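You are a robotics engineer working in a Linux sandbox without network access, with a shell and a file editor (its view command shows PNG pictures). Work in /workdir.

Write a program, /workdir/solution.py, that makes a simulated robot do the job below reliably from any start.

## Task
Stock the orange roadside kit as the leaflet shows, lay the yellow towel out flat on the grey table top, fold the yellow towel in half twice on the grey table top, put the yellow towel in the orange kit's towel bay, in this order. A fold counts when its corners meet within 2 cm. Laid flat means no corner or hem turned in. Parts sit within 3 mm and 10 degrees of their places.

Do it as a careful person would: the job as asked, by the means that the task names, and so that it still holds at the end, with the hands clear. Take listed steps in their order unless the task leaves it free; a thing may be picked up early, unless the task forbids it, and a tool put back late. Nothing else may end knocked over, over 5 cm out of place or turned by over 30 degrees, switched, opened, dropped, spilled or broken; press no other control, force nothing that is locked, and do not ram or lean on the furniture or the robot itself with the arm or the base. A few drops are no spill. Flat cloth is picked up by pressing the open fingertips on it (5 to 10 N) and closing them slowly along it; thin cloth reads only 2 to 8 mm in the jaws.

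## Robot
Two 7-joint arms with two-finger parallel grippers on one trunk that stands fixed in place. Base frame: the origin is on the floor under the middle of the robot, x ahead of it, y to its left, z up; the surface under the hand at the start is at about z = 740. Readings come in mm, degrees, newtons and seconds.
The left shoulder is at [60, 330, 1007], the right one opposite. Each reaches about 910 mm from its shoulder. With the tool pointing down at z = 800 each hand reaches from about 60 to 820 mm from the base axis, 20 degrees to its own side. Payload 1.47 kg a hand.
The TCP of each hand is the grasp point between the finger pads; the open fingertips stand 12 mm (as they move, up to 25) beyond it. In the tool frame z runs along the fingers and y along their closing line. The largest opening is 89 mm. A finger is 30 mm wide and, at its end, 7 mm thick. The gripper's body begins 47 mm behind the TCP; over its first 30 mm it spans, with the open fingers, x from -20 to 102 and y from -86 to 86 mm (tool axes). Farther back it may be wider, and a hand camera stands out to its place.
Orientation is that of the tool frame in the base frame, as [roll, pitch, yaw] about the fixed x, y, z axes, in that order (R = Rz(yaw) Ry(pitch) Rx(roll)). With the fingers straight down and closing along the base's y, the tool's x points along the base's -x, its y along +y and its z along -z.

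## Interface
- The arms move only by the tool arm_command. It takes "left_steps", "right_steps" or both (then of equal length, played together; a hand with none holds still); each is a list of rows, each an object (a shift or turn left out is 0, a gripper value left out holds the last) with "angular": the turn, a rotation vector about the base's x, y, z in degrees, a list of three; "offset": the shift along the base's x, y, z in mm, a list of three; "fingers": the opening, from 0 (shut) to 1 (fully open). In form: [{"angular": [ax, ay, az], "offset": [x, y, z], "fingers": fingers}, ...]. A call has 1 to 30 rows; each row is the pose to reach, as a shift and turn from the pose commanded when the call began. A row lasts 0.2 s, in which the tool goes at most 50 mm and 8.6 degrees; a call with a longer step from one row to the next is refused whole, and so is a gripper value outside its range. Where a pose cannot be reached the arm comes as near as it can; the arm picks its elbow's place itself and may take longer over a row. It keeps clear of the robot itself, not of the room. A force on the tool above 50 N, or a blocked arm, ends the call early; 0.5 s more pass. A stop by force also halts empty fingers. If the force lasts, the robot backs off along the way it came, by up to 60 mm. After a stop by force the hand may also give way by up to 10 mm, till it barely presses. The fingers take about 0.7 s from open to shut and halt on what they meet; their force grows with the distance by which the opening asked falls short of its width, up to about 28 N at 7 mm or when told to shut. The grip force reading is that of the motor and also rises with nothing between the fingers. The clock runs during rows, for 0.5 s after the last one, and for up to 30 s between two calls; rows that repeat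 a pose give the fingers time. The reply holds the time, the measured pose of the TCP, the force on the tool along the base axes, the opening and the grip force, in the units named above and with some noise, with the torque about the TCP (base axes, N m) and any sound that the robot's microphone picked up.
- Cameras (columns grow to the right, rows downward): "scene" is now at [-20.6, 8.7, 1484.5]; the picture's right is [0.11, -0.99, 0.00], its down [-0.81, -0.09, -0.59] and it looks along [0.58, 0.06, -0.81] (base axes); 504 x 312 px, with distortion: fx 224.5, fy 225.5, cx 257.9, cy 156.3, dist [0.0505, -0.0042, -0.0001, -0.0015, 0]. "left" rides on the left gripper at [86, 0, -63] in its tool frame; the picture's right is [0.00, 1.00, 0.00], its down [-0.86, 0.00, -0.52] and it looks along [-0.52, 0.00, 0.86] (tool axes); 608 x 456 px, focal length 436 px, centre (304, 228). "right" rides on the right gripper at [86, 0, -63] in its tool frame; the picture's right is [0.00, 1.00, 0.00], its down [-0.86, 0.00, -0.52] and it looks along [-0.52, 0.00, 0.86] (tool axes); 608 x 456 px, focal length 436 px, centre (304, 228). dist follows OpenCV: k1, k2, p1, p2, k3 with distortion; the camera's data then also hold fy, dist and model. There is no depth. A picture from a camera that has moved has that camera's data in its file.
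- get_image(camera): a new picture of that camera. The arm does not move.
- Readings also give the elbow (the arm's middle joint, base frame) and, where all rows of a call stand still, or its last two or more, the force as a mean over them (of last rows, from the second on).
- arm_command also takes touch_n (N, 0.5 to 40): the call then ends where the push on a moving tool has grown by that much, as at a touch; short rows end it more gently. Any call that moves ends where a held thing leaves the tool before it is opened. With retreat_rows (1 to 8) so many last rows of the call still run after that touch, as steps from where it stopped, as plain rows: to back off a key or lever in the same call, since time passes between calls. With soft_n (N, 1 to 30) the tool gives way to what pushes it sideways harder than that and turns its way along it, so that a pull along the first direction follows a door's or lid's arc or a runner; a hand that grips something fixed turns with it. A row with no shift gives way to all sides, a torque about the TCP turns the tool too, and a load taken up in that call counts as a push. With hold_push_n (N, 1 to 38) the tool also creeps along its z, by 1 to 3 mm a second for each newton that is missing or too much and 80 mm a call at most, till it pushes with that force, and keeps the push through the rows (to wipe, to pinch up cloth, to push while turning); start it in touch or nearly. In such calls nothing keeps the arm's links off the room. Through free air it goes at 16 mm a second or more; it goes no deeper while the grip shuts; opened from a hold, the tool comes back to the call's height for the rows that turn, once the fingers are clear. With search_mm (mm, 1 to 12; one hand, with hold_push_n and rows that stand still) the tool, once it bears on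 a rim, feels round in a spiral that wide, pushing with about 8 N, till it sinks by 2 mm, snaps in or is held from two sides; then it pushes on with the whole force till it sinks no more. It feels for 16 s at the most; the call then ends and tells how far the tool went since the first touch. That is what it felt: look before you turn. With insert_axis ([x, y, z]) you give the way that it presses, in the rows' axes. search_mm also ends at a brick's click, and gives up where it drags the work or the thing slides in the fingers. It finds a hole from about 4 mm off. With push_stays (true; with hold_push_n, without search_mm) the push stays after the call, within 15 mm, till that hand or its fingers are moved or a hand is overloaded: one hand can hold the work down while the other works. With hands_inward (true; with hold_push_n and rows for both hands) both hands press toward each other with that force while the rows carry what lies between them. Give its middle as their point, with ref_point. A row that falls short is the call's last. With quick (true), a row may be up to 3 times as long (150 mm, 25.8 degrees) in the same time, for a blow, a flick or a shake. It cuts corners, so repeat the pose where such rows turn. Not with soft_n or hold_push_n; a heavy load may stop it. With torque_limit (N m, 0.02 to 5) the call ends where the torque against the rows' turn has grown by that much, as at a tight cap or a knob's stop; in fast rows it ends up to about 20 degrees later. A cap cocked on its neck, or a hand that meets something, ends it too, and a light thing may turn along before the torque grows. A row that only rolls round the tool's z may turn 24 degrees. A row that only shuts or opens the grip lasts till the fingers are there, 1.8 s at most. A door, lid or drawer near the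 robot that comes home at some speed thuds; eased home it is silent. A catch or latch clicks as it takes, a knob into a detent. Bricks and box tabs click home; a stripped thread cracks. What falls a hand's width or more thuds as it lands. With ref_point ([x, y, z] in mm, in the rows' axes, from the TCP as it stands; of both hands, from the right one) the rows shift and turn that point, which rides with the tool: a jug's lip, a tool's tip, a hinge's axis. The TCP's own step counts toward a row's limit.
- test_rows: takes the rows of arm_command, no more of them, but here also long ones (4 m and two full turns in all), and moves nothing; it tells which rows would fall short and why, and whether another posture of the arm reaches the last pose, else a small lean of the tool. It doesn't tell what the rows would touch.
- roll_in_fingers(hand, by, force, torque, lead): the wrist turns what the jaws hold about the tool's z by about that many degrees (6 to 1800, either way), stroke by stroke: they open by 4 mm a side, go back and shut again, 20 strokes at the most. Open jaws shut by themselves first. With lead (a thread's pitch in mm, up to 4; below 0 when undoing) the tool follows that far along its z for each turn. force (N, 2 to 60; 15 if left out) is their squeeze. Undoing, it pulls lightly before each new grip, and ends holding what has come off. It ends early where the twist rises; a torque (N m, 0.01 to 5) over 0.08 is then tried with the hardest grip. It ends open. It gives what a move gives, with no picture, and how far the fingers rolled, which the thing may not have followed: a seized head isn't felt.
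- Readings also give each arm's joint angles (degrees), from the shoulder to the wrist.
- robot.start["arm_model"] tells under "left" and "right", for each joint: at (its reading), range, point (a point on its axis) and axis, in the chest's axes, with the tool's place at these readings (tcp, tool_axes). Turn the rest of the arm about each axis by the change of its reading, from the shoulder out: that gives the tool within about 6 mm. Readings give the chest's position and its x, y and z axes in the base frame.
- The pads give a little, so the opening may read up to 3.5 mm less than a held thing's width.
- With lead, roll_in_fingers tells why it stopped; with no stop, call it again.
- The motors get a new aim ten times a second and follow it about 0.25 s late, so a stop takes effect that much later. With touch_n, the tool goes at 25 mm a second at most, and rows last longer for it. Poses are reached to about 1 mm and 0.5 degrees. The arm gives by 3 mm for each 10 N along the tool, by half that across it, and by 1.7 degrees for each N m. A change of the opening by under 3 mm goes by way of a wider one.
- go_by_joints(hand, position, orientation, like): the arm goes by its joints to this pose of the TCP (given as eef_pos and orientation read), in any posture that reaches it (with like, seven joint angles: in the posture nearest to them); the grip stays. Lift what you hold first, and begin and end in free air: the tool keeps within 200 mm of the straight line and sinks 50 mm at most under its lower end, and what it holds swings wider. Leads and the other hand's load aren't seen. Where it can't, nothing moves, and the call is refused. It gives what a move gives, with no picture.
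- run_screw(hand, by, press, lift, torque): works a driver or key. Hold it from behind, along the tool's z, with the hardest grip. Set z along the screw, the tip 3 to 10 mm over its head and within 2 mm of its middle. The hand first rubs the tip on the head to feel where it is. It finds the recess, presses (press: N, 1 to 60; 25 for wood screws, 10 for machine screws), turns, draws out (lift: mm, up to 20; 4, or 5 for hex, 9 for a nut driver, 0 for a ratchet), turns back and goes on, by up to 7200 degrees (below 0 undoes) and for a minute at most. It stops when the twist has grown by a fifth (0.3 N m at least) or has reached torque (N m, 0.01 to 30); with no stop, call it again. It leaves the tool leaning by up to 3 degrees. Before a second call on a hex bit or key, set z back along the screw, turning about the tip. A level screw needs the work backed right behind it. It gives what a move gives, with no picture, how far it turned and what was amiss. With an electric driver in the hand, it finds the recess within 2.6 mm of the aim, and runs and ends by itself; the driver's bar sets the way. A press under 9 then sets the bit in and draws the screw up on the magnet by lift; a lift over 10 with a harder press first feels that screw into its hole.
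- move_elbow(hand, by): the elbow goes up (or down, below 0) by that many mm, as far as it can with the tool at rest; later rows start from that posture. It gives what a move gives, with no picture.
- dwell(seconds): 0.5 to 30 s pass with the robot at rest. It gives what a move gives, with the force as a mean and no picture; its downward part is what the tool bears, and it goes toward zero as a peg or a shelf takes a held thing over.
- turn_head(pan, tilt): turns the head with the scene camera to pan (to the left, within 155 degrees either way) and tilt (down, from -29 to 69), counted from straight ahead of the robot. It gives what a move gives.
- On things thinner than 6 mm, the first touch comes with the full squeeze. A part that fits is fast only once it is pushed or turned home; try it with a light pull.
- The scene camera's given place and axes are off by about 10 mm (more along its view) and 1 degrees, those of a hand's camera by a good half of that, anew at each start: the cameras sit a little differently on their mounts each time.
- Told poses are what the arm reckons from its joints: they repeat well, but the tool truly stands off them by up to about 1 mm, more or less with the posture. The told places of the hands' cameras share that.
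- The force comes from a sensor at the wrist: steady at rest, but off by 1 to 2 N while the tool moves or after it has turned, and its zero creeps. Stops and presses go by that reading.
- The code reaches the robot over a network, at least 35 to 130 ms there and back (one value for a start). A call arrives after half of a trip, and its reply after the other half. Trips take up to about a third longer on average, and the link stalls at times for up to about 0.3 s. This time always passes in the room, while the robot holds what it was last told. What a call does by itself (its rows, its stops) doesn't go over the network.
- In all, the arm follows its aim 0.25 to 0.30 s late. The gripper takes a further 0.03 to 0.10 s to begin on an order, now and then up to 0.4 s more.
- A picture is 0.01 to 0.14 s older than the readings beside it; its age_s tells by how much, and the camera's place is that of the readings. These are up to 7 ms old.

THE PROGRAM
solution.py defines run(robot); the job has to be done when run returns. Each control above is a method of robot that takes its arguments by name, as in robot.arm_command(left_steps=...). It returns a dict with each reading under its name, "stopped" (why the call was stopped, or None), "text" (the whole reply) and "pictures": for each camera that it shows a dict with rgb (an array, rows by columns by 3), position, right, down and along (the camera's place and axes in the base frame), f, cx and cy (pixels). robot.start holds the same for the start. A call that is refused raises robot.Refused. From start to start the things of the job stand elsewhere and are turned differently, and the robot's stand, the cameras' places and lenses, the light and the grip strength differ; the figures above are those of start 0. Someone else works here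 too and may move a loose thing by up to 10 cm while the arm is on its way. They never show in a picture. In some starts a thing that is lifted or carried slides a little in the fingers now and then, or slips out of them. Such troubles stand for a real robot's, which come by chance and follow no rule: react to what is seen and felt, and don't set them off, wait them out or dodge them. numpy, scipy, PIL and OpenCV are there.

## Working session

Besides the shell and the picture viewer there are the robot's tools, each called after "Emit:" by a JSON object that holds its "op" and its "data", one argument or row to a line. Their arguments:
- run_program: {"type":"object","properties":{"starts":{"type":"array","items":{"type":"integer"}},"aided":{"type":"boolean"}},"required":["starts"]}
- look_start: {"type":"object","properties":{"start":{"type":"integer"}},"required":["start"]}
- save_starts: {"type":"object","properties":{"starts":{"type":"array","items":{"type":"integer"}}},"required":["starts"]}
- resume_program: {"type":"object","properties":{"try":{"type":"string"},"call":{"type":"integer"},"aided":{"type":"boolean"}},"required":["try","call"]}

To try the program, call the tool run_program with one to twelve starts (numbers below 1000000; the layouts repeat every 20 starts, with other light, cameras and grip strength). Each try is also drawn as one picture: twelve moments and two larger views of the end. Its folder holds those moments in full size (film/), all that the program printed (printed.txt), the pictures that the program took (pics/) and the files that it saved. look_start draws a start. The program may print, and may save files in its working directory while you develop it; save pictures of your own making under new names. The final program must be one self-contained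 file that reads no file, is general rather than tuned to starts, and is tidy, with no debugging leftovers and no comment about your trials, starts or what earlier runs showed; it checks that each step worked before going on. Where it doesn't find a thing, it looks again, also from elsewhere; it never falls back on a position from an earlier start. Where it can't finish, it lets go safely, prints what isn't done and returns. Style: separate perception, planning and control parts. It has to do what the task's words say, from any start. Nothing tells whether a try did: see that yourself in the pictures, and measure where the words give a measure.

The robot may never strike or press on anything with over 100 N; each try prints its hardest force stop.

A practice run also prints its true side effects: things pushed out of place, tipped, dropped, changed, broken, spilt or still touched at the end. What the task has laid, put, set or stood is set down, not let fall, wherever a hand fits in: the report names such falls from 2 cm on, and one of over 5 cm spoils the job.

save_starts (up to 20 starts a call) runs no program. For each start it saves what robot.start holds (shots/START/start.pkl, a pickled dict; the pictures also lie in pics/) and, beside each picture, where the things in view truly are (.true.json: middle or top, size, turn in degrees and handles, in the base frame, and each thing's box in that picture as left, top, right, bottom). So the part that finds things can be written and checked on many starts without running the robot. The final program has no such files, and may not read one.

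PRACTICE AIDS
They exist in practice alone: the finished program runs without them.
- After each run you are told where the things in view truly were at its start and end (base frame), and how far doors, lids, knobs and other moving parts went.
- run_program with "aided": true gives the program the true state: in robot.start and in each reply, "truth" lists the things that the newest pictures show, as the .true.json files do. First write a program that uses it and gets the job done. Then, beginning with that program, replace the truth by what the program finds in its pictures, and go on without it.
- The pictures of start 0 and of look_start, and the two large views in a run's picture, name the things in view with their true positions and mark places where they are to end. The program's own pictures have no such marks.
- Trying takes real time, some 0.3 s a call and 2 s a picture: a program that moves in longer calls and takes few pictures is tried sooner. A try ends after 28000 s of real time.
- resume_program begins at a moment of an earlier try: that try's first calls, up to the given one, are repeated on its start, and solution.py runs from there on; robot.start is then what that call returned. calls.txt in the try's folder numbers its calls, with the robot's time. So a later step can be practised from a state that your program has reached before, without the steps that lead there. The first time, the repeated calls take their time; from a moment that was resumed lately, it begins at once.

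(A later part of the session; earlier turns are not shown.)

```bash
cd /workdir; python dev/pl.py 060_start237 | fold -w 200; cat dev/pl.py | head -40; ls runs/060_start237 | head -30; grep -n -i -E "survey|pot|Setback" runs/060_start237/printed.txt | cut -c1-260 | head -60
```

```text
start237 survey#0@0 L:bea#45 [#53 the bearing is no longer where it was seen.] survey#55@99 R:bea~#100 L:bea#120 R:rol~#142 [#152 the tape roll is not in the fingers.] survey#154@272 R:rol~#193 L:rol#
213 survey#225@376 move_aside#261@405 trail#264 [#285 no grease pot is in sight and within reach.] survey#287@471 [#325 no grease pot is in sight and within reach.] survey#327@525 move_aside#363@556 t
rail#369 [#392 no grease pot is in sight and within reach.] survey#394@618 [#428 no grease pot is in sight and within reach.] survey#430@661 move_aside#470@700 trail#474 [#495 no grease pot is in sigh
t and within reach.] survey#497@768 [#531 no grease pot is in sight and within reach.] [#533 Not done: stock the kit, lay the towel out flat, fold the towel twice, put the towel in its bay.] END 815s 
real 1422
"pl.py RUNDIR [from to] : compact log; without range only the marks"
import sys,re
L=open(f'/workdir/runs/{sys.argv[1]}/log.txt').read().splitlines(); a,b=map(int,sys.argv[2:4]) if len(sys.argv)>3 else (0,0); n=0; t=0; o=[]
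for l in L:
    m=re.match(r'  # (\d+)',l)
    if m: n=int(m[1])
    q=re.match(r'  # \d+ \w\w\w ([\d.]+) (\d+)',l)
    if q: t=round(float(q[1])); rt=q[2]
    if b:
        if a<=n<=b: print(re.sub(r' M\[.*?\]| o\[.*?\]| j\[.*?\]|TOWEL.*| stopped in row| \(\w+ hand\): the force on the tool changed.*','',l)[:230])
    elif l.startswith('MOVE'): w=l.split(); o.append(f"{w[1][0].upper()}:{(w[3] if w[3][0]!='[' else w[2])[:3]}{'' if 'FINAL' in l else '~'}#{n}")
    elif re.match(r'>+ (survey|spread|fold|stow|move_aside|shake_out|trail|wipe|relay|draw_out)',l): o.append(f"{l.split()[1]}#{n}"+(f"@{t}" if l[1]==' ' else ''))
    elif l.startswith('PRINT'): o.append(f'[#{n} {l[6:].replace("Setback: ","")}]')
    elif 'BAD' in l: o.append(f'BAD#{n}')
    elif 'searc' in l: o.append(f'search#{n}')
    elif 'STOP' in l and 'by as much' not in l or 'reach' in l and m or 'REFUSED' in l: o.append(f'<#{n} {l.split("STOP")[-1][-110:]}>')
if not b: print(sys.argv[1][-8:],*o,f'END {t}s real {rt}')
calls.txt
film
film.png
log.txt
pics
printed.txt
shots.pkl
solution.py
```

```bash
cd /workdir; cat dev/lib.py; cat dev/pt.py; cat dev/ct.py; cat dev/mix.py; cat dev/mk.sh
```

```text
import glob,pickle,sys
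exec('\n'.join(open(f).read() for f in sorted(glob.glob('/workdir/src/*.py'))))
np.set_printoptions(precision=1,suppress=True,linewidth=200)
CAL=pickle.load(open('/workdir/dev/cal004.pkl','rb'))
S4=[3,5,7,10,11,12,13,15,17,18]
def data(s): return pickle.load(open(f'/workdir/runs/004_start{s}/data.pkl','rb'))
import functools
data=functools.cache(data)
@functools.cache
def _grey(run,cam): return Lens({'rgb':cv2.imread(f'/workdir/runs/{run}/pics/000_{cam}.png')[...,::-1]}).grey
class L_:
    def __init__(s,grey,error): s.grey=np.float32(grey); s.error=np.array(error,float)
def view(s,d): return View(d['pic'],L_(_grey(f'004_start{s}',d['hand']),CAL.get((s,d['hand']),np.zeros(6))),d['hand']!='scene')
def up(im): return np.ascontiguousarray(np.swapaxes(im,0,1)[::-1,::-1])
def sheet(ims,cols,name='/tmp/m.png'):
    h=max(i.shape[0] for i in ims); w=max(i.shape[1] for i in ims); out=np.zeros((h*-(-len(ims)//cols),w*cols,3),np.uint8)
    for k,i in enumerate(ims): out[k//cols*h:k//cols*h+i.shape[0],k%cols*w:k%cols*w+i.shape[1]]=i if i.ndim==3 else i[...,None]
    cv2.imwrite(name,out[...,::-1])
def shots(run):
    f=open(f'/workdir/runs/{run}/shots.pkl','rb'); out=[]
    while True:
        try: out.append(dict(pickle.load(f),run=run))
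        except Exception: return out
def sview(d): return View(d['pic'],L_(d['grey'] if 'grey' in d else _grey(d['run'],d['cam']),d['lens']),d['cam']!='scene')
def sthing(d,n): return next((t for t in d['truth'] or [] if t['name'].endswith(n)),None)
def towel_tile(d,label='',half=230,step=1.7):
    v=sview(d); t=sthing(d,'towel'); sh=find_towel(v); c=t['centre'] if t else sh.box.centre if sh else v.on_plane(v.centre,742)
    p=Plan(c,half,742,step); im=up(p.sample(v,v.rgb)); n=im.shape[0]-1; Q=lambda xy:np.int32(n-p.to_cells(xy)[::-1]).tolist()
    for i,k in enumerate(t['own_corners'] if t else []): q=Q(v.on_plane(v.project(k),742)); cv2.putText(im,str(i),(q[0]-3,q[1]+4),0,0.4,(0,0,255),1)
    for k in sh.corners if sh else []:
        q=Q(k.tip); cv2.circle(im,q,2,(255,0,0),-1)
        if k.merit>0: cv2.putText(im,f'{k.merit:.0f}',(q[0]+6,q[1]-6),0,0.33,(0,0,0),1)
    cv2.putText(im,f"{label}#{d['n']}",(2,12),0,0.42,(255,0,255),1); return im
S36=[100,101,102,103,104,105,107,108,111,112,113,115]
@functools.lru_cache(2)
def run36(s):
    "dict tag -> list of (View, shot); parts under ('part',i); plus truth"
    D=shots(f'036_start{s}'); L={d['cam']:d['lens'] for d in D}; out={}
    for d in D:
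        d['lens']=L[d['cam']]; t=d['stack'][0]
        key=(t,d['cam']) if isinstance(t,str) else ('part',t[1]['name'],tuple(t[1]['centre'])) if t[0]=='part' else t
        out.setdefault(key,[]).append(sview(d))
    return out,pickle.load(open(f'/workdir/runs/036_start{s}/known.pkl','rb'))
def known(K,n): return next((t for k,t in K.items() if k[0].endswith(n)),None)
def part_tile(v,c,p=None,shade=None,half=42,n=170):
    h=half/v.mm_per_pixel(c); u=v.project(c); g=np.dstack(np.meshgrid(*[np.linspace(-h,h,n)]*2))+u
    im=cv2.remap(v.rgb,np.float32(g),None,cv2.INTER_CUBIC) if not shade else np.uint8(255*np.nan_to_num(v.shade(shade,g,0.3),nan=.5))[...,None].repeat(3,2)
    for sh,*r in p.kind.pieces if p else []:
        H=cv2.convexHull(np.float32(v.project(p.frame.apply(ring_points(tuple(r))))))[:,0]
        for q in resample(H,count=30): cv2.circle(im,np.int32(np.rint((q-u+h)/(2*h)*(n-1))).tolist(),0,(255,0,255),-1)
    return im
def surveys(run,D=None):
    "yields (n, rough, close, wide, shots)"
    D=D or shots(run); G=[]
    for d in D:
        if d['stack']==['survey']:
            if d['cam']=='scene' and (not G or G[-1][-1]['cam']!='scene'): G.append([])
            G[-1].append(d)
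    L={d['cam']:d['lens'] for d in D}
    for g in G:
        if len(g)<21: continue
        V={h:[sview(dict(d,lens=L[h])) for d in g if d['cam']==h] for h in('left','right','scene')}
        f=lambda p,c,s:find_pattern(p,V['scene'][-1:],Box(np.array(c,float),0,s),330,36)
        rough=Bench(f(TRAY_RIM,(500,350),TRAY_SIZE),f(BOARD,(480,-260),BOARD_SIZE),f(LEAFLET,(720,50),(0,0)))
        yield g[0]['n'],rough,{h:V[h][:4] for h in HANDS},{h:V[h][4:] for h in HANDS},g
def ptext(p): return 'NONE' if not p else f"{p.name} {p.centre} t{p.tilt:.0f} h{heading(p.axis):.0f} s{p.score:.2f}"
def true_bench(s):
    import json
    T=[t for f in glob.glob(f'/workdir/shots/{s%20}/pics/*.true.json') for t in (lambda j:j if isinstance(j,list) else j.get('things',j))(json.load(open(f)))]
    if not any(t['name'].endswith('board') for t in T): T.append(dict(name='board',centre=np.array(next(t for t in T if t['name'].endswith('tray'))['centre'])-[12,610,0],yaw=-90))
    g=lambda n,size:(lambda t:Box(np.array(t['centre'][:2]),t['yaw']+90,size))(next(t for t in T if t['name'].endswith(n))); l=g('leaflet',(0,0)) if any(t['name'].endswith('leaflet') for t in T) else Box(g('tray',0).centre+[300,-300],0)
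    B=Bench(g('tray',TRAY_SIZE),g('board',BOARD_SIZE),Box(l.apply([-96.5,0]),l.yaw)); B.parts=[seated_part(h,B.tray) for h in HOLES]
    B.corners=np.array(next(t for t in T if t['name'].endswith('towel'))['own_corners']); return B

def heaps(): return {k:Sheet(o,w,[Corner(*c) for c in C],fit_box(o)) for k,(o,w,C) in sorted(pickle.load(open('/workdir/dev/heaps.pkl','rb')).items())}
def ptext(p): return 'NONE' if not p else f"{p.name} {p.centre} t{p.tilt:.0f} h{heading(p.axis):.0f} s{p.score:.2f} spin{p.spin}"
def tpart(p):
    T=[t for t in Spy.me.truth or [] if p.name.split()[-1] in t['name']]
    t=min(T,key=lambda t:norm(p.centre-t['centre']),default=None)
    return '' if not t else f" TRUE e{p.centre-t['centre']} t{t['tilt']} y{t['yaw']}"
trace(Surveyor,'survey',lambda r:f"tray {r[0].tray.centre} {r[0].tray.yaw:.1f} board {r[0].board.centre} {r[0].board.yaw:.1f} leaf {r[0].leaflet.centre} {r[0].leaflet.yaw:.1f} {sheet_text(r[0].towel)} EMPTY {len(r[1])}\n"+'\n'.join('   S '+ptext(p) for p in r[0].parts if not p.sunk))
trace(Stocker,'inspect',lambda p:ptext(p)+tpart(p))
trace(Stocker,'pick insert set_down')
trace(Stocker,'feel_down',lambda h:f'{h:.1f}')
_make=Stocker.make
def _m(self,m):
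    ln=lambda q:f"{q.p} y{tool_yaw(q.R):.0f} l{angle_between(q.R[:,2],-UP):.0f} r{posture(m.hand,q).roll:.0f}"
    log('MOVE',m.hand,m.part.name,ln(m.pick),'->',ln(m.place),'FINAL'*m.final); return _make(self,m)
Stocker.make=_m
_is_there=is_there
def is_there(p,vs,within=3.0):
    f=refine(p,vs,tilt=p.tilt); r=_is_there(p,vs,within); log('THERE',r,p.name,len(vs),p.sunk,f'{f.score:.2f}',f.centre-p.centre,tpart(p) if len(vs)==1 else ''); return r
_fp=find_pattern
def find_pattern(pat,vs,g,*a):
    r=_fp(pat,vs,g,*a); log('PATTERN',pat.shade,len(vs),a,'NONE' if not r else f'{r.centre} d{r.centre-g.centre} {r.yaw:.1f} s{pattern_support(pat,vs,r.centre,r.yaw,1.0):.2f} s0{pattern_support(pat,vs,g.centre,g.yaw,2.0):.2f}'); return r
trace(Folder,'spread shake_out trail draw_out smooth wipe fold stow unpinch put_down relay')
trace(Folder,'look',sheet_text)
_pinch=Folder.pinch
def _p(self,grips,how):
    ok=_pinch(self,grips,how); log('PINCH',how.openings,{h:(g.spot.round(1).tolist(),round(g.yaw),self.rig.width(h)) for h,g in grips.items()},'' if ok else 'BAD')
    return ok
Folder.pinch=_p
_abreast=abreast
def abreast(g,span):
    log('ABREAST',round(span)); return _abreast(g,span)
_ps=Folder.pinch_strip
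def _p2(self,grips):
    ok=_ps(self,grips); self.rig.picture('right'); log('PINCH',ARCH_PINCH.openings,{h:(g.spot.round(1).tolist(),round(g.yaw),self.rig.width(h)) for h,g in grips.items()},'' if ok else 'BAD')
    return ok
Folder.pinch_strip=_p2
_ad=arch_depth
def arch_depth(*a):
    r=_ad(*a); log('ARCH',r); return r
_cs=corner_shortfalls
def corner_shortfalls(sh,v):
    r=_cs(sh,v); t=Spy.me.thing('towel'); K=np.array(t['own_corners']) if t else None; left=v.pose.p[1]>sh.box.centre[1]
    log('SHORT',*[f"{r[k]:.1f}"+(f"/z{K[np.linalg.norm(K[:,:2]-sh.tips[k],axis=1).argmin(),2]-740:.0f}" if t else '') for k in((2,3) if left else(0,1))]); return r
trace(Folder,'move_aside')
_LAY=np.array([[508.0, 128.0], [535.0, -19.0], [508.0, -25.0], [500.0, 96.0], [552.0, 80.0], [388.0, 157.0], [482.0, -18.0], [456.0, 60.0], [574.0, 102.0], [594.0, 135.0], [518.0, -73.0], [619.0, -20.0], [489.0, 49.0], [485.0, -50.0], [475.0, 70.0], [463.0, -67.0], [484.0, 86.0], [552.0, 106.0], [472.0, 93.0], [500.0, 49.0]])
_run=run
def _cloth(S):
    rig=Rig(S); globals()['find_parts']=lambda *a:[]
    bench,_=Surveyor(rig).survey(); F=Folder(rig,bench)
    for t in range(5):
        try:
            sheet=F.fold(F.spread(),1)
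            if t!=1: F.fold(sheet,2)
        except (Trouble,S.Refused) as e:
            print(e); F.put_down()
            for h in HANDS: rig.park(h)
def _mix(robot):
    S=Spy(robot); lay=np.linalg.norm(_LAY-np.mean(S.thing('towel')['own_corners'],axis=0)[:2],axis=1).argmin()
    (_cloth if lay in(6,10,15) else _run)(S)
Spy.real=2800
run=limited(1800)(_mix)
cat src/*.py dev/spy.py "$@" > solution.py; python3 -c "import ast;ast.parse(open('solution.py').read())"; python3 -m pyflakes solution.py 2>/dev/null | grep -i undefined
```

```bash
cd /workdir; grep -n -E "survey|   S |PRINT|MOVE" runs/060_start237/log.txt | cut -c1-200 | head -70
```

```text
1:> survey
47:< survey @ 38 tray [570.8 403.9] 0.6 board [ 558.3 -204.3] 0.5 leaf [854.2 148.8] -1.0 SHEET c[516.6 109.9] yaw -42.3 size[143.8 205.7] share 0.345 over 24.8 gaps[21.2  2.1 22.5 20.6] whole True EM
48:   S paste bottle [ 799.7 -248.4  773.3] t0 h0 s0.48 spinNone
49:   S penlight [ 543.8 -132.9  788.2] t0 h0 s0.50 spinNone
50:   S tape roll [ 866.2 -185.   752.4] t0 h0 s0.50 spinNone
51:   S bearing [ 476.6 -171.3  759.2] t0 h0 s0.58 spinNone
61:MOVE left bearing [ 477.7 -171.8  779.7] y-15 l0 r35 -> [699.5 339.3 779.7] y1 l0 r-0 FINAL
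73:PRINT Setback: the bearing is no longer where it was seen.
78:> survey
122:< survey @ 91 tray [571.  403.9] 0.7 board [ 558.1 -204.1] 0.5 leaf [854.7 149.1] -1.0 SHEET c[513.1 105.7] yaw 36.2 size[191.2 143.9] share 0.343 over 37.7 gaps[ 1.3 11.6  2.5 13.8] whole True EM
123:   S paste bottle [ 799.1 -248.2  774.2] t0 h0 s0.48 spinNone
124:   S penlight [ 543.8 -132.6  788. ] t0 h0 s0.48 spinNone
125:   S tape roll [ 866.3 -184.9  752.6] t0 h0 s0.49 spinNone
126:   S bearing [ 524.4 -210.1  759.2] t0 h0 s0.52 spinNone
138:MOVE right bearing [ 524.6 -210.4  779.7] y30 l0 r16 -> [ 451.  -191.9  779.7] y4 l0 r-15 
168:MOVE left bearing [ 451.2 -192.   779.7] y-60 l0 r-7 -> [699.8 339.4 779.7] y1 l0 r-0 FINAL
200:MOVE right tape roll [ 859.  -185.8  776.7] y29 l28 r15 -> [647.  -15.2 773.4] y28 l20 r0 
214:PRINT Setback: the tape roll is not in the fingers.
219:> survey
261:< survey @ 188 tray [571.  403.9] 0.6 board [ 558.1 -204.4] 0.4 leaf [853.8 148.8] -1.0 SHEET c[515.9 109.3] yaw -43.2 size[143.3 202.7] share 0.345 over 25.7 gaps[19.9  2.5 20.8 16.7] whole True 
262:   S paste bottle [ 799.3 -248.3  773.9] t0 h0 s0.49 spinNone
263:   S penlight [ 543.8 -132.8  788.3] t0 h0 s0.49 spinNone
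264:   S tape roll [ 883.2 -201.5  752.1] t0 h0 s0.50 spinNone
272:MOVE right tape roll [ 874.7 -199.9  774.6] y-2 l37 r-31 -> [643.3 -12.2 771.9] y-2 l30 r-69 
302:MOVE left tape roll [650.8 -13.2 770.7] y-30 l0 r0 -> [699.  405.3 778.7] y1 l0 r-6 FINAL
322:> survey
366:< survey @ 261 tray [571. 404.] 0.6 board [ 557.9 -204.3] 0.4 leaf [854.1 149.2] -1.0 SHEET c[513.6 107.1] yaw 36.1 size[193.9 142.7] share 0.344 over 37.3 gaps[ 1.5 13.8 -0.1 13.7] whole True EMP
367:   S paste bottle [ 799.1 -248.   773.8] t0 h0 s0.49 spinNone
368:   S penlight [ 543.9 -132.7  788.3] t0 h0 s0.49 spinNone
402:PRINT Setback: no grease pot is in sight and within reach.
407:> survey
453:< survey @ 325 tray [570.9 404.2] 0.6 board [ 558.2 -205.1] 0.6 leaf [854.3 149. ] -1.0 SHEET c[515.1 -88.9] yaw 20.2 size[241.4 153.5] share 0.423 over 44.4 gaps[24.7 -9.  57.2 26.1] whole False 
454:   S paste bottle [ 799.2 -248.1  773.9] t0 h0 s0.48 spinNone
455:   S penlight [384.5 -66.9 750.6] t90 h-130 s0.33 spinNone
456:PRINT Setback: no grease pot is in sight and within reach.
461:> survey
505:< survey @ 363 tray [570.9 404. ] 0.6 board [ 558.5 -205.1] 0.6 leaf [854.8 148.8] -1.0 SHEET c[515.3 -90.6] yaw 21.0 size[243.3 156.3] share 0.437 over 44.0 gaps[27.4 -8.9 57.4 25.9] whole False 
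506:   S paste bottle [ 799.1 -247.9  774.4] t0 h0 s0.49 spinNone
507:   S penlight [388.8 -62.  752.3] t90 h-130 s0.31 spinNone
548:PRINT Setback: no grease pot is in sight and within reach.
553:> survey
595:< survey @ 428 tray [570.9 404. ] 0.6 board [ 558.1 -204.6] 0.5 leaf [854.1 149. ] -1.1 SHEET c[545.6  94.8] yaw -10.2 size[185.1 103.3] share 0.291 over 61.9 gaps[11.3 17.9  1.7 -5.9] whole True 
596:   S paste bottle [ 799.2 -248.3  773.8] t0 h0 s0.48 spinNone
597:   S penlight [ 544.  -133.   788.6] t0 h0 s0.49 spinNone
598:PRINT Setback: no grease pot is in sight and within reach.
603:> survey
651:< survey @ 470 tray [571.  404.1] 0.6 board [ 557.9 -204.2] 0.4 leaf [854.2 149.2] -1.0 SHEET c[553.8  92.9] yaw -8.8 size[192.1 104. ] share 0.290 over 51.7 gaps[ 7.4 17.   8.  -8.5] whole True E
652:   S paste bottle [ 798.8 -247.9  774.6] t0 h0 s0.48 spinNone
653:   S penlight [ 543.8 -132.8  788.2] t0 h0 s0.47 spinNone
688:PRINT Setback: no grease pot is in sight and within reach.
693:> survey
735:< survey @ 531 tray [570.9 403.9] 0.6 board [ 558.5 -204.5] 0.3 leaf [854.1 149. ] -1.1 SHEET c[615.6 -52.7] yaw -13.2 size[132.9 105.2] share 0.211 over 38.6 gaps[-12.   -5.4  15.1   1.2] whole T
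736:   S paste bottle [ 799.2 -248.2  774.1] t0 h0 s0.48 spinNone
737:   S penlight [ 543.6 -132.9  788.5] t0 h0 s0.61 spinNone
738:PRINT Setback: no grease pot is in sight and within reach.
743:PRINT Not done: stock the kit, lay the towel out flat, fold the towel twice, put the towel in its bay.
```

View /workdir/runs/060_start237/film.png

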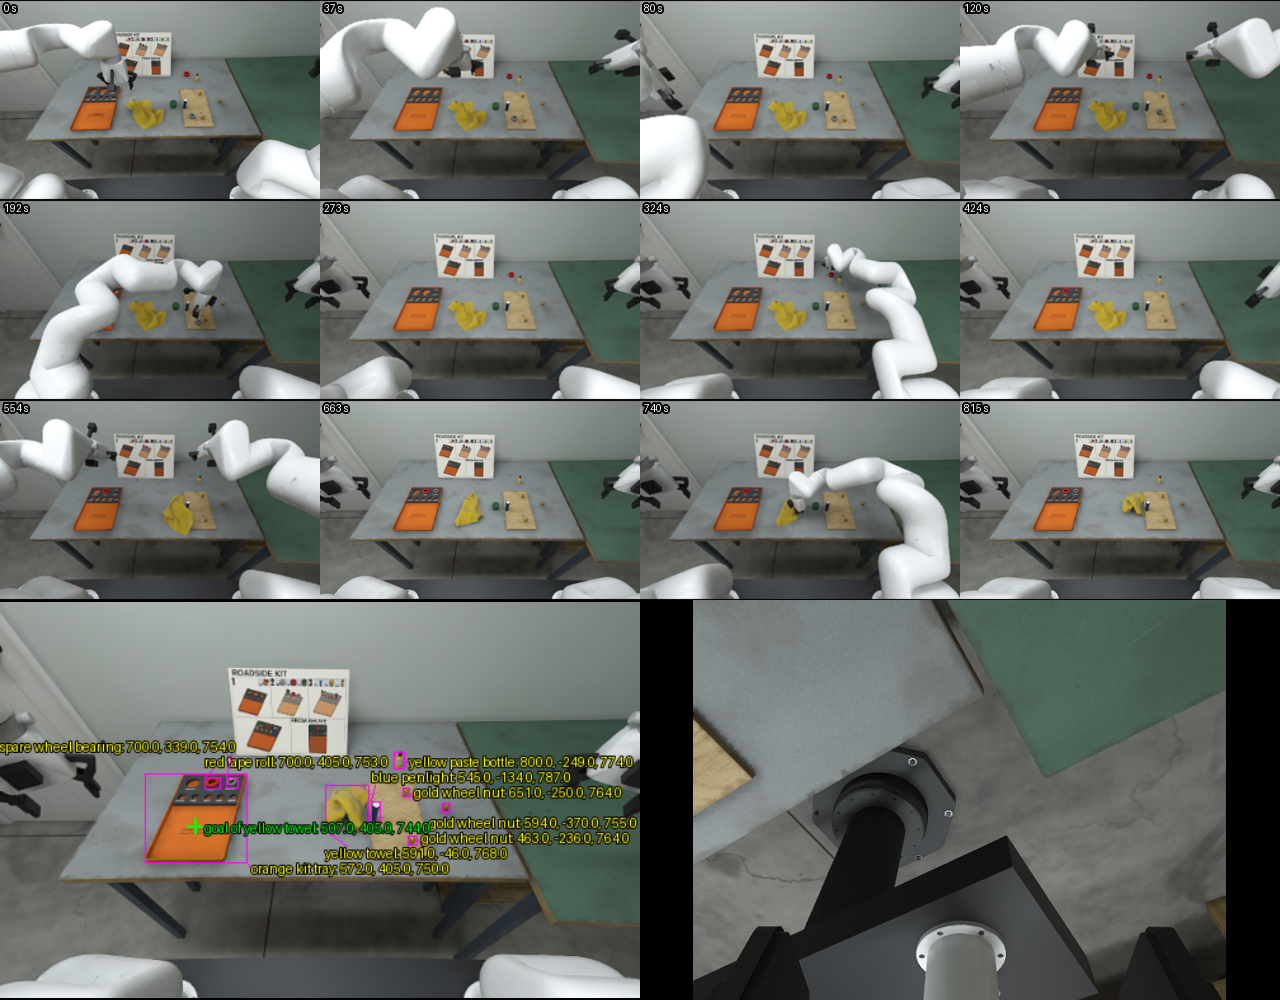

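```bash
cd /workdir; cat src/c2_parts.py
```

```text
# =============================================================================
# Perception: the parts
# =============================================================================

@dataclass(frozen=True)
class Kind:
    """A round part, sought by its `shade` and accepted from a score of `least`.

    Its convex pieces are each a shade with (height, radius) rings. The fingertips reach down to `grip_height`,
    where it is `width` thick. The ring `mark` runs over a label or over flats, which repeat every `period` degrees.
    Where its ends look much alike, finer pieces are given as `details`.
    """
    shade: str
    least: float
    pieces: tuple
    width: float
    grip_height: float
    mark: tuple = None
    period: float = 360.0
    details: tuple = None

    def rings(self):
        return np.array([ring for _, *rings in self.pieces for ring in rings], float)

    def height(self):
        return self.rings[:, 0].max()

    def radius(self):
        return self.rings[:, 1].max()


KINDS = {
    "paste bottle": Kind("gold", 0.40, (("gold", (0, 11.8), (45.5, 12), (52, 7.3)), ("light", (52.3, 6.8), (68, 6))),
                         width=24, grip_height=26, mark=(30, 12)),
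    "penlight": Kind("blue", 0.30, (("cool", (0, 9.5), (52, 9.5)), ("cool", (60, 10.3), (76, 11.7)), ("light", (76, 9.8))),
                     width=23, grip_height=50),
    "grease pot": Kind("green", 0.38, (("green", (0, 21), (28, 21.3), (37, 21.8)),),
                       width=44, grip_height=17, mark=(16, 21)),
    "tape roll": Kind("red", 0.38, (("red", (0, 22.6), (19, 23)), ("light", (0, 12.6)), ("light", (19, 12.6))),
                      width=46, grip_height=7),
    "wheel nut": Kind("gold", 0.42, (("gold", (0, 7), (6.3, 10.5), (23.8, 9.6), (28, 7.3), (31, 1)),),
                      width=20, grip_height=9, mark=(16, 10.2), period=60,
                      details=(("gold", (0, 6.8), (6, 10.7), (23.8, 10.1)),
                               ("gold", (23.8, 8.8), (28.8, 6.6), (30.4, 3.8), (31, 1)))),
    "bearing": Kind("busy", 0.35, (("light", (0, 19.5), (20, 16.7)), ("light", (20, 16.7)), ("light", (20, 10)),
                                   ("light", (0, 19.5)), ("light", (0, 10))), width=37, grip_height=6),
}


@dataclass(frozen=True, eq=False)
class Part:
    """A part: its middle, the way from foot to top, its depth in a hole, how well it shows, and where its mark faces."""
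    name: str
    centre: np.ndarray
    axis: np.ndarray
    sunk: float = 0.0
    score: float = 0.0
    spin: float = None

    @property
    def kind(self):
        return KINDS[self.name]

    @property
    def tilt(self):
        return angle_between(self.axis, UP)

    def frame(self):
        """Its origin is the middle of the foot, its z the axis, and its y is level."""
        return Pose(self.centre - self.axis * self.kind.height / 2,
                    turn(UP * heading(self.axis)) @ turn([0, self.tilt, 0]))

    def surface(self):
        heights = np.linspace(0, self.kind.height, int(self.kind.height / 8) + 2)
        return self.frame.apply(ring_points(tuple((height, self.kind.radius) for height in heights), 16))

    def moved(self, start, goal):
        """The part after a hand that holds it has gone from one pose to another."""
        return Part(self.name, goal.apply(start.local(self.centre)), goal.R @ start.R.T @ self.axis)


@functools.cache
def ring_points(rings, count=24):
    return np.vstack([np.insert(circle(radius, count), 2, height, axis=1) for height, radius in rings])


def resting_height(kind, axis):
    """How high a part's middle is over the lowest of its points."""
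    heights, radii = kind.rings.T
    return (radii * math.hypot(*axis[:2]) - (heights - kind.height / 2) * axis[2]).max()


def part_support(part, views, blur, shifts=np.zeros(3), pieces=None):
    """How well the views show a part's outlines, at its place or at many places near it."""
    frame, contrasts = part.frame, []
    for view in views:
        moved = (view.project(part.centre + shifts) - view.project(part.centre))[..., None, :]
        for shade, *rings in pieces or part.kind.pieces:
            if len(rings) == 1 and (frame.local(view.pose.p)[2] > rings[0][0]) != (rings[0][0] > 0):
                continue
            points = ring_points(tuple((max(height, part.sunk), radius) for height, radius in rings))
            hull = cv2.convexHull(np.float32(view.project(frame.apply(points))))[:, 0]
            outline = resample(hull, count=40 if len(rings) > 1 else 24)
            inward = inward_normals(outline)
            values = contrast(view, shade, outline + moved, inward, blur)
            if shade == "light":
                clutter = contrast(view, shade, outline + moved, across(inward.T).T, blur)
                values = np.tanh(np.abs(values)) - np.tanh(np.abs(clutter))
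            contrasts.append(values)
    return support(np.concatenate(contrasts, axis=-1))


def refine(part, views, blurs=(2.0, 1.0), tilt=None, pieces=None):
    """The nearby pose that fits the views best, if need be with a given tilt."""
    def varied(x):
        axis = unit(part.frame.R @ [x[3], x[4], 1])
        if tilt is not None:
            axis = at_height(along(heading(axis)) * along(tilt)[1], along(tilt)[0]) + 0.0
        return replace(part, centre=part.centre + x[:3], axis=axis)

    for blur in blurs:
        steps = blur * np.array([0.8, 0.8, 0.8, 0.06, 0.06])
        best, score = climb(lambda x: part_support(varied(x), views, blur, pieces=pieces) - 2e-4 * x[2] ** 2,
                            0 * steps, steps)
        part = replace(varied(best), score=float(score))
    return part


def rough_fits(name, views, places, floor):
    """For each way that a part can rest, its best place among some that lie close together."""
    rests = [(0, 0), (180, 0)] + [(18, way) for way in range(0, 360, 90)] + [(90, way) for way in range(0, 360, 20)]
    for tilt, way in rests:
        axis = turn(UP * way) @ turn([0, tilt, 0]) @ UP
        centres = np.column_stack([places, floor(places) + resting_height(KINDS[name], axis)])
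        middle = Part(name, centres.mean(axis=0), axis)
        scores = part_support(middle, views, 2.0, centres - middle.centre)
        yield Part(name, centres[scores.argmax()], axis, score=scores.max())


def can_rest(part):
    """The tapered bearing does not stay on its edge."""
    return part.name != "bearing" or abs(part.tilt - 90) > 50


def plausibility(part):
    return part.score - 0.02 * part.tilt / 90


def settle(part, views):
    """The part standing straight or lying level, unless the views plainly show it leaning."""
    settled = refine(part, views, (1.0,), 90 * round(part.tilt / 90))
    leans = settled.score < part.score - 0.025 and abs(settled.tilt - part.tilt) > (12 if settled.tilt > 45 else 6)
    return part if leans else settled


def right_way_round(part, views):
    """The part or its reverse, whichever has its details where the views, each taken alone, show them."""
    def merit(way):
        fit = refine(way, views, tilt=way.tilt, pieces=way.kind.details)
        return np.mean([refine(fit, [view], (1.0, 0.7), way.tilt, way.kind.details).score for view in views]) - way.tilt / 9e3

    return max((part, replace(part, axis=0.0 - part.axis)), key=merit) if part.kind.details else part


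def likely_places(name, views, places, floor):
    """The places at which the views have the part's colour, or for a grey part sharp shading; the likeliest first."""
    if not len(places):
        return places
    shade, points = KINDS[name].shade, np.column_stack([places, floor(places) + 15])
    values = np.array([view.shade(shade, view.project(points), round(7 * view.focal[0] / (view.pose.p[2] - TABLE_Z)))
                       for view in views])
    witnesses = np.isfinite(values).sum(axis=0)
    agreed = np.exp(np.nansum(np.log(values + 0.02), axis=0) / np.maximum(witnesses, 1)) * (witnesses > 1)
    return places[np.argsort(-agreed)[:(agreed > 0.17).sum()]]


def fit_part(name, views, near, floor, reach=24.0):
    """The part that the views show with its middle within reach of a place, or None."""
    point = at_height(near, TABLE_Z + 15)
    views = [view for view in views if view.shows([point, point + 30 * UP]).all()
             and angle_between(view.pose.p - point, UP) < 55]
    views = sorted(views, key=lambda view: view.mm_per_pixel(point))[:5]
    if len(views) < 2:
        return None
    places = grid_over(Box(point[:2], 0, np.full(2, 2 * reach)), 3)
    fits = sorted(filter(can_rest, rough_fits(name, views, places, floor)), key=plausibility, reverse=True)
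    fits = [refine(part, views) for part in fits[:4] if part.score > max(fits[0].score - 0.08, 0.2)]
    part = max(filter(can_rest, fits), key=plausibility, default=None)
    if not part:
        return None
    if name == "tape roll" and part.tilt > 90:
        part = replace(part, axis=-part.axis)
    part = right_way_round(settle(part, views), views)
    misalignments = np.insert(grid_over(Box(np.zeros(2), 0, np.full(2, 8.0)), 1), 2, 0.0, axis=1)
    return replace(part, score=np.mean([part_support(part, [view], 1.0, misalignments).max() for view in views]))


def seated_part(hole, tray):
    return Part(hole.name, at_height(tray.apply(hole.place), BAY_Z + KINDS[hole.name].height / 2), UP, HOLE_DEPTH)


def is_there(part, views, within=3.0):
    """Whether the views show a part just where it is supposed to be."""
    fit = refine(part, views, tilt=part.tilt)
    return fit.score > 0.7 * part.kind.least and all(
        norm(np.cross(fit.centre - part.centre, unit(part.centre - view.pose.p))) < within for view in views)


def seating(hole, tray, views):
    """By how many degrees the hole's part leans in it, or None if the views do not show it there."""
    upright, pivot = seated_part(hole, tray), at_height(tray.apply(hole.place), FOAM_Z)
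    floor = np.insert(tray.apply(hole.place + circle(0.6 * hole.radius)), 2, BAY_Z + 4, axis=1)
    if np.mean([np.nan_to_num(view.shade("orange", view.project(floor))) for view in views]) > 0.6:
        return None

    def merit(x):
        axis = unit([*x[2:], 1])
        part = replace(upright, centre=pivot + at_height(x, 0) + axis * (upright.centre - pivot)[2], axis=axis)
        return part_support(part, views, blur) - 0.004 * norm(x[:2]) ** 2

    best = np.zeros(4)
    for blur in (4.0, 2.0, 1.0):
        best, score = climb(merit, best, blur * np.array([0.3, 0.3, 0.05, 0.05]))
    return angle_between([*best[2:], 1], UP) if score > 0.5 * upright.kind.least else None


def is_filled(hole, tray, views):
    """Whether the views show the hole's part standing straight in it, as far as its height lets that be told."""
    lean = seating(hole, tray, views)
    return lean is not None and lean < np.clip(350 / (KINDS[hole.name].height - HOLE_DEPTH), 8, 17)


def find_spin(part, views):
    """Which way a part's label or one of its flats faces, in its own frame."""
    kind, angles = part.kind, np.arange(0, 360, 3)
    points = part.frame.apply(ring_points((kind.mark,), len(angles)))
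    normals = circle(1.0, len(angles)) @ part.frame.R.T[:2]
    offsets = wrap(angles[:, None] - angles)
    scores = np.zeros(len(angles))
    for view in views:
        if kind.period == 360:
            signs, template = 0.4 - view.shade(kind.shade, view.project(points)), np.abs(offsets) < 61
        else:
            light = view.shade("light", view.project(points))
            signs, template = np.abs(np.roll(light, 2) - np.roll(light, -2)), -np.cos(2 * math.pi * offsets / kind.period)
        facing = normals @ unit(view.pose.p - part.centre)
        scores += template @ (np.nan_to_num(signs) * ramp(facing / max(facing.max(), 0.3), 0.2, 0.7))
    return float(angles[scores.argmax()])


def find_part(name, views, places, floor):
    """The best fit of a part among many places, or None."""
    fits, untried = [], likely_places(name, views, places, floor)
    for _ in range(10):
        if not len(untried) or any(fit.score > 1.2 * fit.kind.least for fit in fits):
            break
        fit = fit_part(name, views, untried[0], floor)
        if fit and fit.score > fit.kind.least and np.linalg.norm(places - fit.centre[:2], axis=1).min() < 5:
            fits.append(fit)
        untried = untried[np.linalg.norm(untried - untried[0], axis=1) > 20]
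    return max(fits, key=lambda fit: fit.score, default=None)


def find_parts(names, views, places, floor):
    """The parts of a list that the views show; each one found is hidden in the views."""
    found = []
    for name in KINDS:
        for _ in range(names.count(name)):
            part = find_part(name, views, places, floor)
            if not part:
                break
            found.append(part)
            places = places[np.linalg.norm(places - part.centre[:2], axis=1) > part.kind.radius + 8]
            for view in views:
                view.hide(part.surface())
    return found
```

```bash
cd /workdir; cat src/b_camera.py; cat src/c1_scene.py
```

```text
# =============================================================================
# Perception: cameras
# =============================================================================

def ramp(values, low, high):
    return np.clip((values - low) / (high - low), 0, 1)


SHADES = {
    "gold": lambda v: ramp(v.yellow - v.red, 0.14, 0.4) * ramp(v.red, -0.05, 0.08),
    "red": lambda v: ramp(v.red - v.yellow, 0.22, 0.6),
    "green": lambda v: ramp(0.6 * v.yellow - v.red, 0.06, 0.26) * ramp(v.red, 0.14, 0.07) * ramp(v.yellow, -0.1, 0.0),
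    "blue": lambda v: ramp(-v.yellow, 0.1, 0.3),
    "cool": lambda v: 2 * ramp(-v.yellow, -0.3, 0.3),
    "orange": lambda v: ramp(v.red, 0.2, 0.5) * ramp(v.yellow, 0.0, 0.25),
    "warm": lambda v: ramp((v.rgb[..., 0] * np.exp(-v.grey[0]) - v.rgb[..., 1]) * ramp(v.yellow - v.red, 0.4, 0.2), 0, 60),
    "wood": lambda v: ramp(v.red + v.yellow, 0.1, 0.32) * ramp(v.red + v.yellow, 0.9, 0.65),
    "light": lambda v: 4 * v.light,
    "busy": lambda v: (ramp(ndimage.gaussian_gradient_magnitude(v.light, 1.0), 0.015, 0.04)
                       * ramp(np.hypot(v.red, v.yellow), 0.5, 0.3)),
}


def log_colours(rgb):
    """Log brightness, and the tint as log(R/G) and log(G/B)."""
    logs = np.log(cv2.GaussianBlur(np.float32(rgb), (0, 0), 0.7) + 8)
    return logs.mean(axis=2), logs[..., :2] - logs[..., 1:]


def prevailing_grey(light, tint, guess, tolerance):
    grey = (light > 4) & (np.abs(tint - guess) < tolerance).all(axis=2)
    return np.median(tint[grey], axis=0) if grey.mean() > 0.1 else np.float32(guess)


class Lens:
    """A camera's colour cast, and the error of its mount: a shift and a turn in its own axes."""

    def __init__(self, picture):
        self.grey = prevailing_grey(*log_colours(picture["rgb"]), (-0.05, -0.08), (0.35, 0.22))
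        self.error = np.zeros(6)


class View:
    """A picture with the corrected pose of its camera."""

    def __init__(self, picture, lens, on_hand=True):
        self.rgb = np.ascontiguousarray(picture["rgb"], np.uint8)
        self.told = Pose(np.array(picture["position"], float), Rotation.from_matrix(
            np.column_stack([picture[k] for k in ("right", "down", "along")])).as_matrix())
        self.focal = np.array([picture["f"], picture.get("fy", picture["f"])], float)
        self.centre = np.array([picture["cx"], picture["cy"]], float)
        self.radial = np.array(picture.get("dist", (0.0, 0.0)), float)[:2]
        self.clear = self._not_fingers() if on_hand else np.ones(self.rgb.shape[:2], bool)
        self.correct(lens.error)
        self.light, tint = log_colours(self.rgb)
        self.grey = prevailing_grey(self.light, tint, lens.grey, 0.11)
        self.red, self.yellow = cv2.split(tint - self.grey)
        self._shades = {}

    def correct(self, error):
        self.pose = Pose(self.told.apply(error[:3]), self.told.R @ turn(error[3:]))

    def _not_fingers(self):
        """Everything but the dark open fingers in the picture's lower corners."""
        rows, cols = self.rgb.shape[:2]
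        dark = cv2.GaussianBlur(self.rgb, (0, 0), 1.5).max(axis=2) < 75
        dark[:int(0.62 * rows)] = False
        dark[:, int(0.3 * cols):int(0.7 * cols)] = False
        labels, _ = ndimage.label(dark)
        fingers = np.isin(labels, np.setdiff1d(labels[-1], 0))
        return cv2.dilate(np.uint8(fingers), np.ones((11, 11), np.uint8)) == 0

    def hide(self, points):
        """Treat what a body covers in the picture as unseen."""
        hull = cv2.convexHull(np.int32(self.project(points).clip(-9999, 9999)))
        self.clear = cv2.fillConvexPoly(np.uint8(self.clear), hull, 0) > 0
        self._shades = {}

    def shade(self, name, pixels, blur=1.0):
        """How much of a named shade the pixels have; NaN where the picture does not show the room."""
        if (name, blur) not in self._shades:
            image = cv2.GaussianBlur(np.float32(SHADES[name](self)), (0, 0), blur)
            self._shades[name, blur] = np.where(self.clear, image, np.nan)
        return cv2.remap(self._shades[name, blur], np.array(pixels, np.float32, ndmin=3), None, cv2.INTER_LINEAR,
                         borderValue=math.nan).reshape(np.shape(pixels)[:-1])

    def _bulge(self, xy):
        r2 = np.minimum((xy ** 2).sum(axis=-1, keepdims=True), 4.0)
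        return 1 + self.radial[0] * r2 + self.radial[1] * r2 ** 2

    def project(self, points):
        local = self.pose.local(points)
        xy = local[..., :2] / np.maximum(local[..., 2:], 1.0)
        return xy * self._bulge(xy) * self.focal + self.centre

    def rays(self, pixels):
        bent = (np.asarray(pixels, float) - self.centre) / self.focal
        xy = bent
        for _ in range(5 if self.radial.any() else 0):
            xy = bent / self._bulge(xy)
        rays = np.concatenate([xy, np.ones_like(xy[..., :1])], axis=-1) @ self.pose.R.T
        return rays / np.linalg.norm(rays, axis=-1, keepdims=True)

    def on_plane(self, pixels, z):
        rays = self.rays(pixels)
        return self.pose.p + rays * (z - self.pose.p[2]) / np.minimum(rays[..., 2:], -0.02)

    def shows(self, points, margin=4):
        u, v = np.rint(np.moveaxis(self.project(points), -1, 0)).astype(int)
        rows, cols = self.clear.shape
        inside = (u >= margin) & (u < cols - margin) & (v >= margin) & (v < rows - margin)
        return inside & self.clear[np.clip(v, 0, rows - 1), np.clip(u, 0, cols - 1)]

    def mm_per_pixel(self, point):
        return float(self.pose.local(point)[2] / self.focal[0])


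class Plan:
    """A level grid onto which pictures are resampled; columns run along x, rows along y."""

    def __init__(self, centre, half, z, step=1.0):
        self.origin = np.array(centre[:2], float) - half
        self.step, self.z = step, z
        ticks = np.arange(0, 2 * half, step)
        x, y = np.meshgrid(ticks + self.origin[0], ticks + self.origin[1])
        self.points = np.dstack([x, y, np.full_like(x, z)])

    def sample(self, view, image):
        return cv2.remap(image, np.float32(view.project(self.points)), None, cv2.INTER_LINEAR)

    def seen(self, view):
        return view.shows(self.points, 2)

    def to_world(self, cells):
        return np.asarray(cells, float) * self.step + self.origin

    def to_cells(self, xy):
        return (np.asarray(xy, float)[..., :2] - self.origin) / self.step

    def polygon(self, outline):
        mask = np.zeros(self.points.shape[:2], np.uint8)
        return cv2.fillPoly(mask, [np.int32(np.rint(self.to_cells(outline)))], 1) > 0


def peak_offset(before, peak, after):
    """Where a parabola through three samples has its top, from the middle one."""
    return 0.5 * (before - after) / np.minimum(before - 2 * peak + after, -1e-9)


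def track_marks(views, centre, z, reach):
    """Pixels of marks on a level surface in each view: marks x views x 2, NaN where unseen."""
    plan, half = Plan(centre, 300, z, 0.8), 12
    images, usable = [], []
    for view in views:
        image = np.log(plan.sample(view, np.float32(view.rgb)) + 20)
        images.append(cv2.GaussianBlur(image, (0, 0), 1.3) - cv2.GaussianBlur(image, (0, 0), 7))
        usable.append(cv2.erode(np.uint8(plan.seen(view)), np.ones((41, 41), np.uint8)))
    span = half + int(reach / plan.step)
    shared = np.zeros_like(usable[0])
    shared[span:-span, span:-span] = (sum(usable) >= 3)[span:-span, span:-span]
    tracks = []
    for source, source_usable in zip(images, usable):
        marks = cv2.goodFeaturesToTrack(source[..., 0].copy(), 60, 0.002, 14, mask=shared & source_usable, blockSize=9)
        for u, v in ([] if marks is None else np.int32(marks[:, 0]).tolist()):
            patch = source[v - half:v + half + 1, u - half:u + half + 1]
            track = np.full((len(views), 2), np.nan)
            for k, view in enumerate(views):
                score = cv2.matchTemplate(images[k][v - span:v + span + 1, u - span:u + span + 1], patch,
                                          cv2.TM_CCOEFF_NORMED)
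                j, i = np.unravel_index(score.argmax(), score.shape)
                if usable[k][v, u] and score[j, i] > 0.8 and 0 < min(i, j) and max(i, j) < len(score) - 1:
                    cell = (u + i + half - span + peak_offset(*score[j, i - 1:i + 2]),
                            v + j + half - span + peak_offset(*score[j - 1:j + 2, i]))
                    track[k] = view.project(at_height(plan.to_world(cell), z))
            if np.isfinite(track[:, 0]).sum() >= 3:
                tracks.append(track)
                cv2.circle(shared, (u, v), 10, 0, -1)
    return np.array(tracks).reshape(-1, len(views), 2)


def triangulate(views, tracks):
    """The points that the tracks show, and their pixel errors in each view."""
    seen = np.isfinite(tracks[..., 0])
    pixels = np.nan_to_num(tracks)
    normal, right_side = 0.0, 0.0
    for k, view in enumerate(views):
        rays = view.rays(pixels[:, k])
        off_ray = (np.eye(3) - rays[:, :, None] * rays[:, None, :]) * seen[:, k, None, None]
        normal, right_side = normal + off_ray, right_side + off_ray @ view.pose.p
    points = np.linalg.solve(normal + 1e-9 * np.eye(3), right_side[..., None])[..., 0]
    errors = np.stack([view.project(points) for view in views], axis=1) - pixels
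    return points, errors * seen[..., None]


def calibrate(lens, views, centre, z):
    """Fit the mount error so that the views agree on a textured surface at height z."""
    def misfit(error):
        for view in views:
            view.correct(error)
        points, errors = triangulate(views, tracks)
        return np.r_[errors.ravel(), 0.4 * (points[:, 2] - z), error[:3] / 20, error[3:] / 2]

    error = lens.error
    for reach, scales in ((28, (3.0, 1.0)), (8, (1.0, 0.5))):
        tracks = track_marks(views, centre, z, reach)
        if len(tracks) < 12:
            return False
        for scale in scales:
            error = optimize.least_squares(misfit, error, loss="cauchy", f_scale=scale).x
        misfit(error)
    points, errors = triangulate(views, tracks)
    agreeing = (np.abs(errors).max(axis=(1, 2)) < 1.5) & (np.abs(points[:, 2] - z) < 5)
    if agreeing.sum() < 12:
        return False
    lens.error = error
    return True


# =============================================================================
# Perception: the tray, the board and the leaflet
# =============================================================================

BAY_Z, BOARD_Z, FOAM_Z, RIM_Z = TABLE_Z + np.array([4.0, 9.0, 15.0, 20.0])
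HOLE_DEPTH = FOAM_Z - BAY_Z
TRAY_SIZE, BAY_SIZE, BOARD_SIZE = np.array([(336.0, 216.0), (196.0, 204.0), (300.0, 170.0)])
BAY_MIDDLE, FOAM_MIDDLE = np.array([(-65.0, 0.0), (100.0, 0.0)])
LEAFLET_SIZE, LEAFLET_SLOPE = np.array([305.0, 420.0]), 60.0
LEAFLET_PICTURES = (((194, 174), (159, 189), (146, 116), (182, 101)), ((88, 141), (33, 167), (15, 80), (70, 54)),
                    ((77, -69), (16, -69), (16, -135), (77, -135)))


@dataclass(frozen=True)
class Hole:
    """A pocket in the tray's foam: its step in the leaflet, its part, and its place in the tray's frame."""
    step: int
    name: str
    place: tuple
    radius: float


HOLES = (Hole(2, "bearing", (128, -66), 20.5), Hole(2, "tape roll", (128, 0), 24), Hole(2, "grease pot", (128, 66), 22),
         Hole(3, "wheel nut", (66, 40), 12), Hole(3, "wheel nut", (66, -1), 12), Hole(3, "wheel nut", (66, -42), 12),
         Hole(3, "paste bottle", (66, 82), 13), Hole(3, "penlight", (66, -83), 11))


@dataclass(frozen=True)
class Pattern:
    """Points on the borders of a thing's patches of one colour, each with a neighbour just inside the patch."""
    shade: str
    pairs: np.ndarray
    depth: float = 0.0


def resample(outline, step=2.0, count=None):
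    closed = np.vstack([outline, outline[:1]])
    run = np.r_[0, np.cumsum(np.linalg.norm(np.diff(closed, axis=0), axis=1))]
    ticks = np.linspace(0, run[-1], count or max(int(run[-1] / step), 4), endpoint=False)
    return np.column_stack([np.interp(ticks, run, closed[:, k]) for k in (0, 1)])


def inward_normals(outline):
    """For an outline that runs counterclockwise."""
    normals = across((np.roll(outline, -1, axis=0) - np.roll(outline, 1, axis=0)).T).T
    return normals / (np.linalg.norm(normals, axis=1, keepdims=True) + 1e-9)


def circle(radius, count=32):
    angles = np.linspace(0, 2 * math.pi, count, endpoint=False)
    return radius * np.column_stack([np.cos(angles), np.sin(angles)])


def border(polygon, step, z, slope=0.0):
    points = resample(np.array(polygon, float), step)
    x, y = np.array([points, points + inward_normals(points)]).T
    return np.array([x * along(slope)[0], y, z + x * along(slope)[1]]).T


TRAY_RIM = Pattern("orange", np.hstack([border(Box(np.zeros(2), 0, TRAY_SIZE).corners, 14, RIM_Z),
                                        border(Box(FOAM_MIDDLE, 0, np.array([128.0, 206.0])).corners[::-1], 14, FOAM_Z)]))
BOARD = Pattern("wood", border(Box(np.zeros(2), 0, BOARD_SIZE).corners, 10, BOARD_Z))
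LEAFLET = Pattern("orange", np.hstack([border(picture, 8, TABLE_Z + 2, LEAFLET_SLOPE) for picture in LEAFLET_PICTURES]))


def pattern_of(holes):
    return Pattern("warm", np.hstack([border(circle(hole.radius) + hole.place, 3, FOAM_Z) for hole in holes]), HOLE_DEPTH)


def contrast(view, shade, pixels, inward, blur):
    """How much more of a shade lies just inside border pixels than just outside; NaN where that is unseen."""
    step = 1.5 * blur * inward
    return view.shade(shade, pixels + step, blur) - view.shade(shade, pixels - step, blur)


def support(contrasts):
    """The mean contrast along borders, of which the unseen stretches count a little against it."""
    seen = np.isfinite(contrasts).mean(axis=-1)
    return np.nan_to_num(contrasts).mean(axis=-1) / (0.8 * seen + 0.2)


def climb(score, start, steps):
    """The local top of a score, and its height."""
    simplex = np.vstack([np.zeros(len(steps)), np.eye(len(steps))])
    top = optimize.minimize(lambda x: -score(start + x * steps), simplex[0], method="Nelder-Mead",
                            options={"initial_simplex": simplex, "xatol": 0.05, "fatol": 1e-3, "maxfev": 250})
    return start + top.x * steps, -top.fun


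def pattern_support(pattern, views, centres, yaw, blur):
    """How well the views show a pattern at one or many centres."""
    shifts = np.insert(np.asarray(centres, float), 2, 0.0, axis=-1)[..., None, :]
    contrasts = []
    for view in views:
        pixels, inside = (view.project(points @ turn(UP * yaw).T + shifts) for points in pattern.pairs)
        inward = (inside - pixels) / (np.linalg.norm(inside - pixels, axis=-1, keepdims=True) + 1e-9)
        if pattern.depth:
            sunk = view.project(pattern.pairs[0] @ turn(UP * yaw).T + shifts - UP * pattern.depth)
            pixels = np.where(((sunk - pixels) * inward).sum(axis=-1, keepdims=True) > 0, sunk, pixels)
        contrasts.append(contrast(view, pattern.shade, pixels, inward, blur))
    return support(np.concatenate(contrasts, axis=-1))


def find_pattern(pattern, views, guess, reach, swing, least=0.15):
    """The pattern's box within `reach` mm and `swing` degrees of a guess, or None."""
    step = min(reach / 4, 14.0)
    blur = float(np.clip(round(0.6 * step / max(view.mm_per_pixel(at_height(guess.centre, TABLE_Z)) for view in views)), 2, 8))
    centres = grid_over(Box(guess.centre, 0, np.full(2, 2.0 * reach)), step)
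    yaws = guess.yaw + np.linspace(-swing, swing, 2 * math.ceil(swing / 6) + 1)
    scores = np.array([pattern_support(pattern, views, centres, yaw, blur) for yaw in yaws])
    row, column = np.unravel_index(scores.argmax(), scores.shape)
    place = np.r_[centres[column], yaws[row]]
    for blur, steps in ((blur, (step / 2, step / 2, 2.0)), (1.0, (1.0, 1.0, 0.5))):
        place, score = climb(lambda x: pattern_support(pattern, views, x[:2], x[2], blur), place, np.array(steps))
    return Box(place[:2], place[2], guess.size) if score > least else None
```

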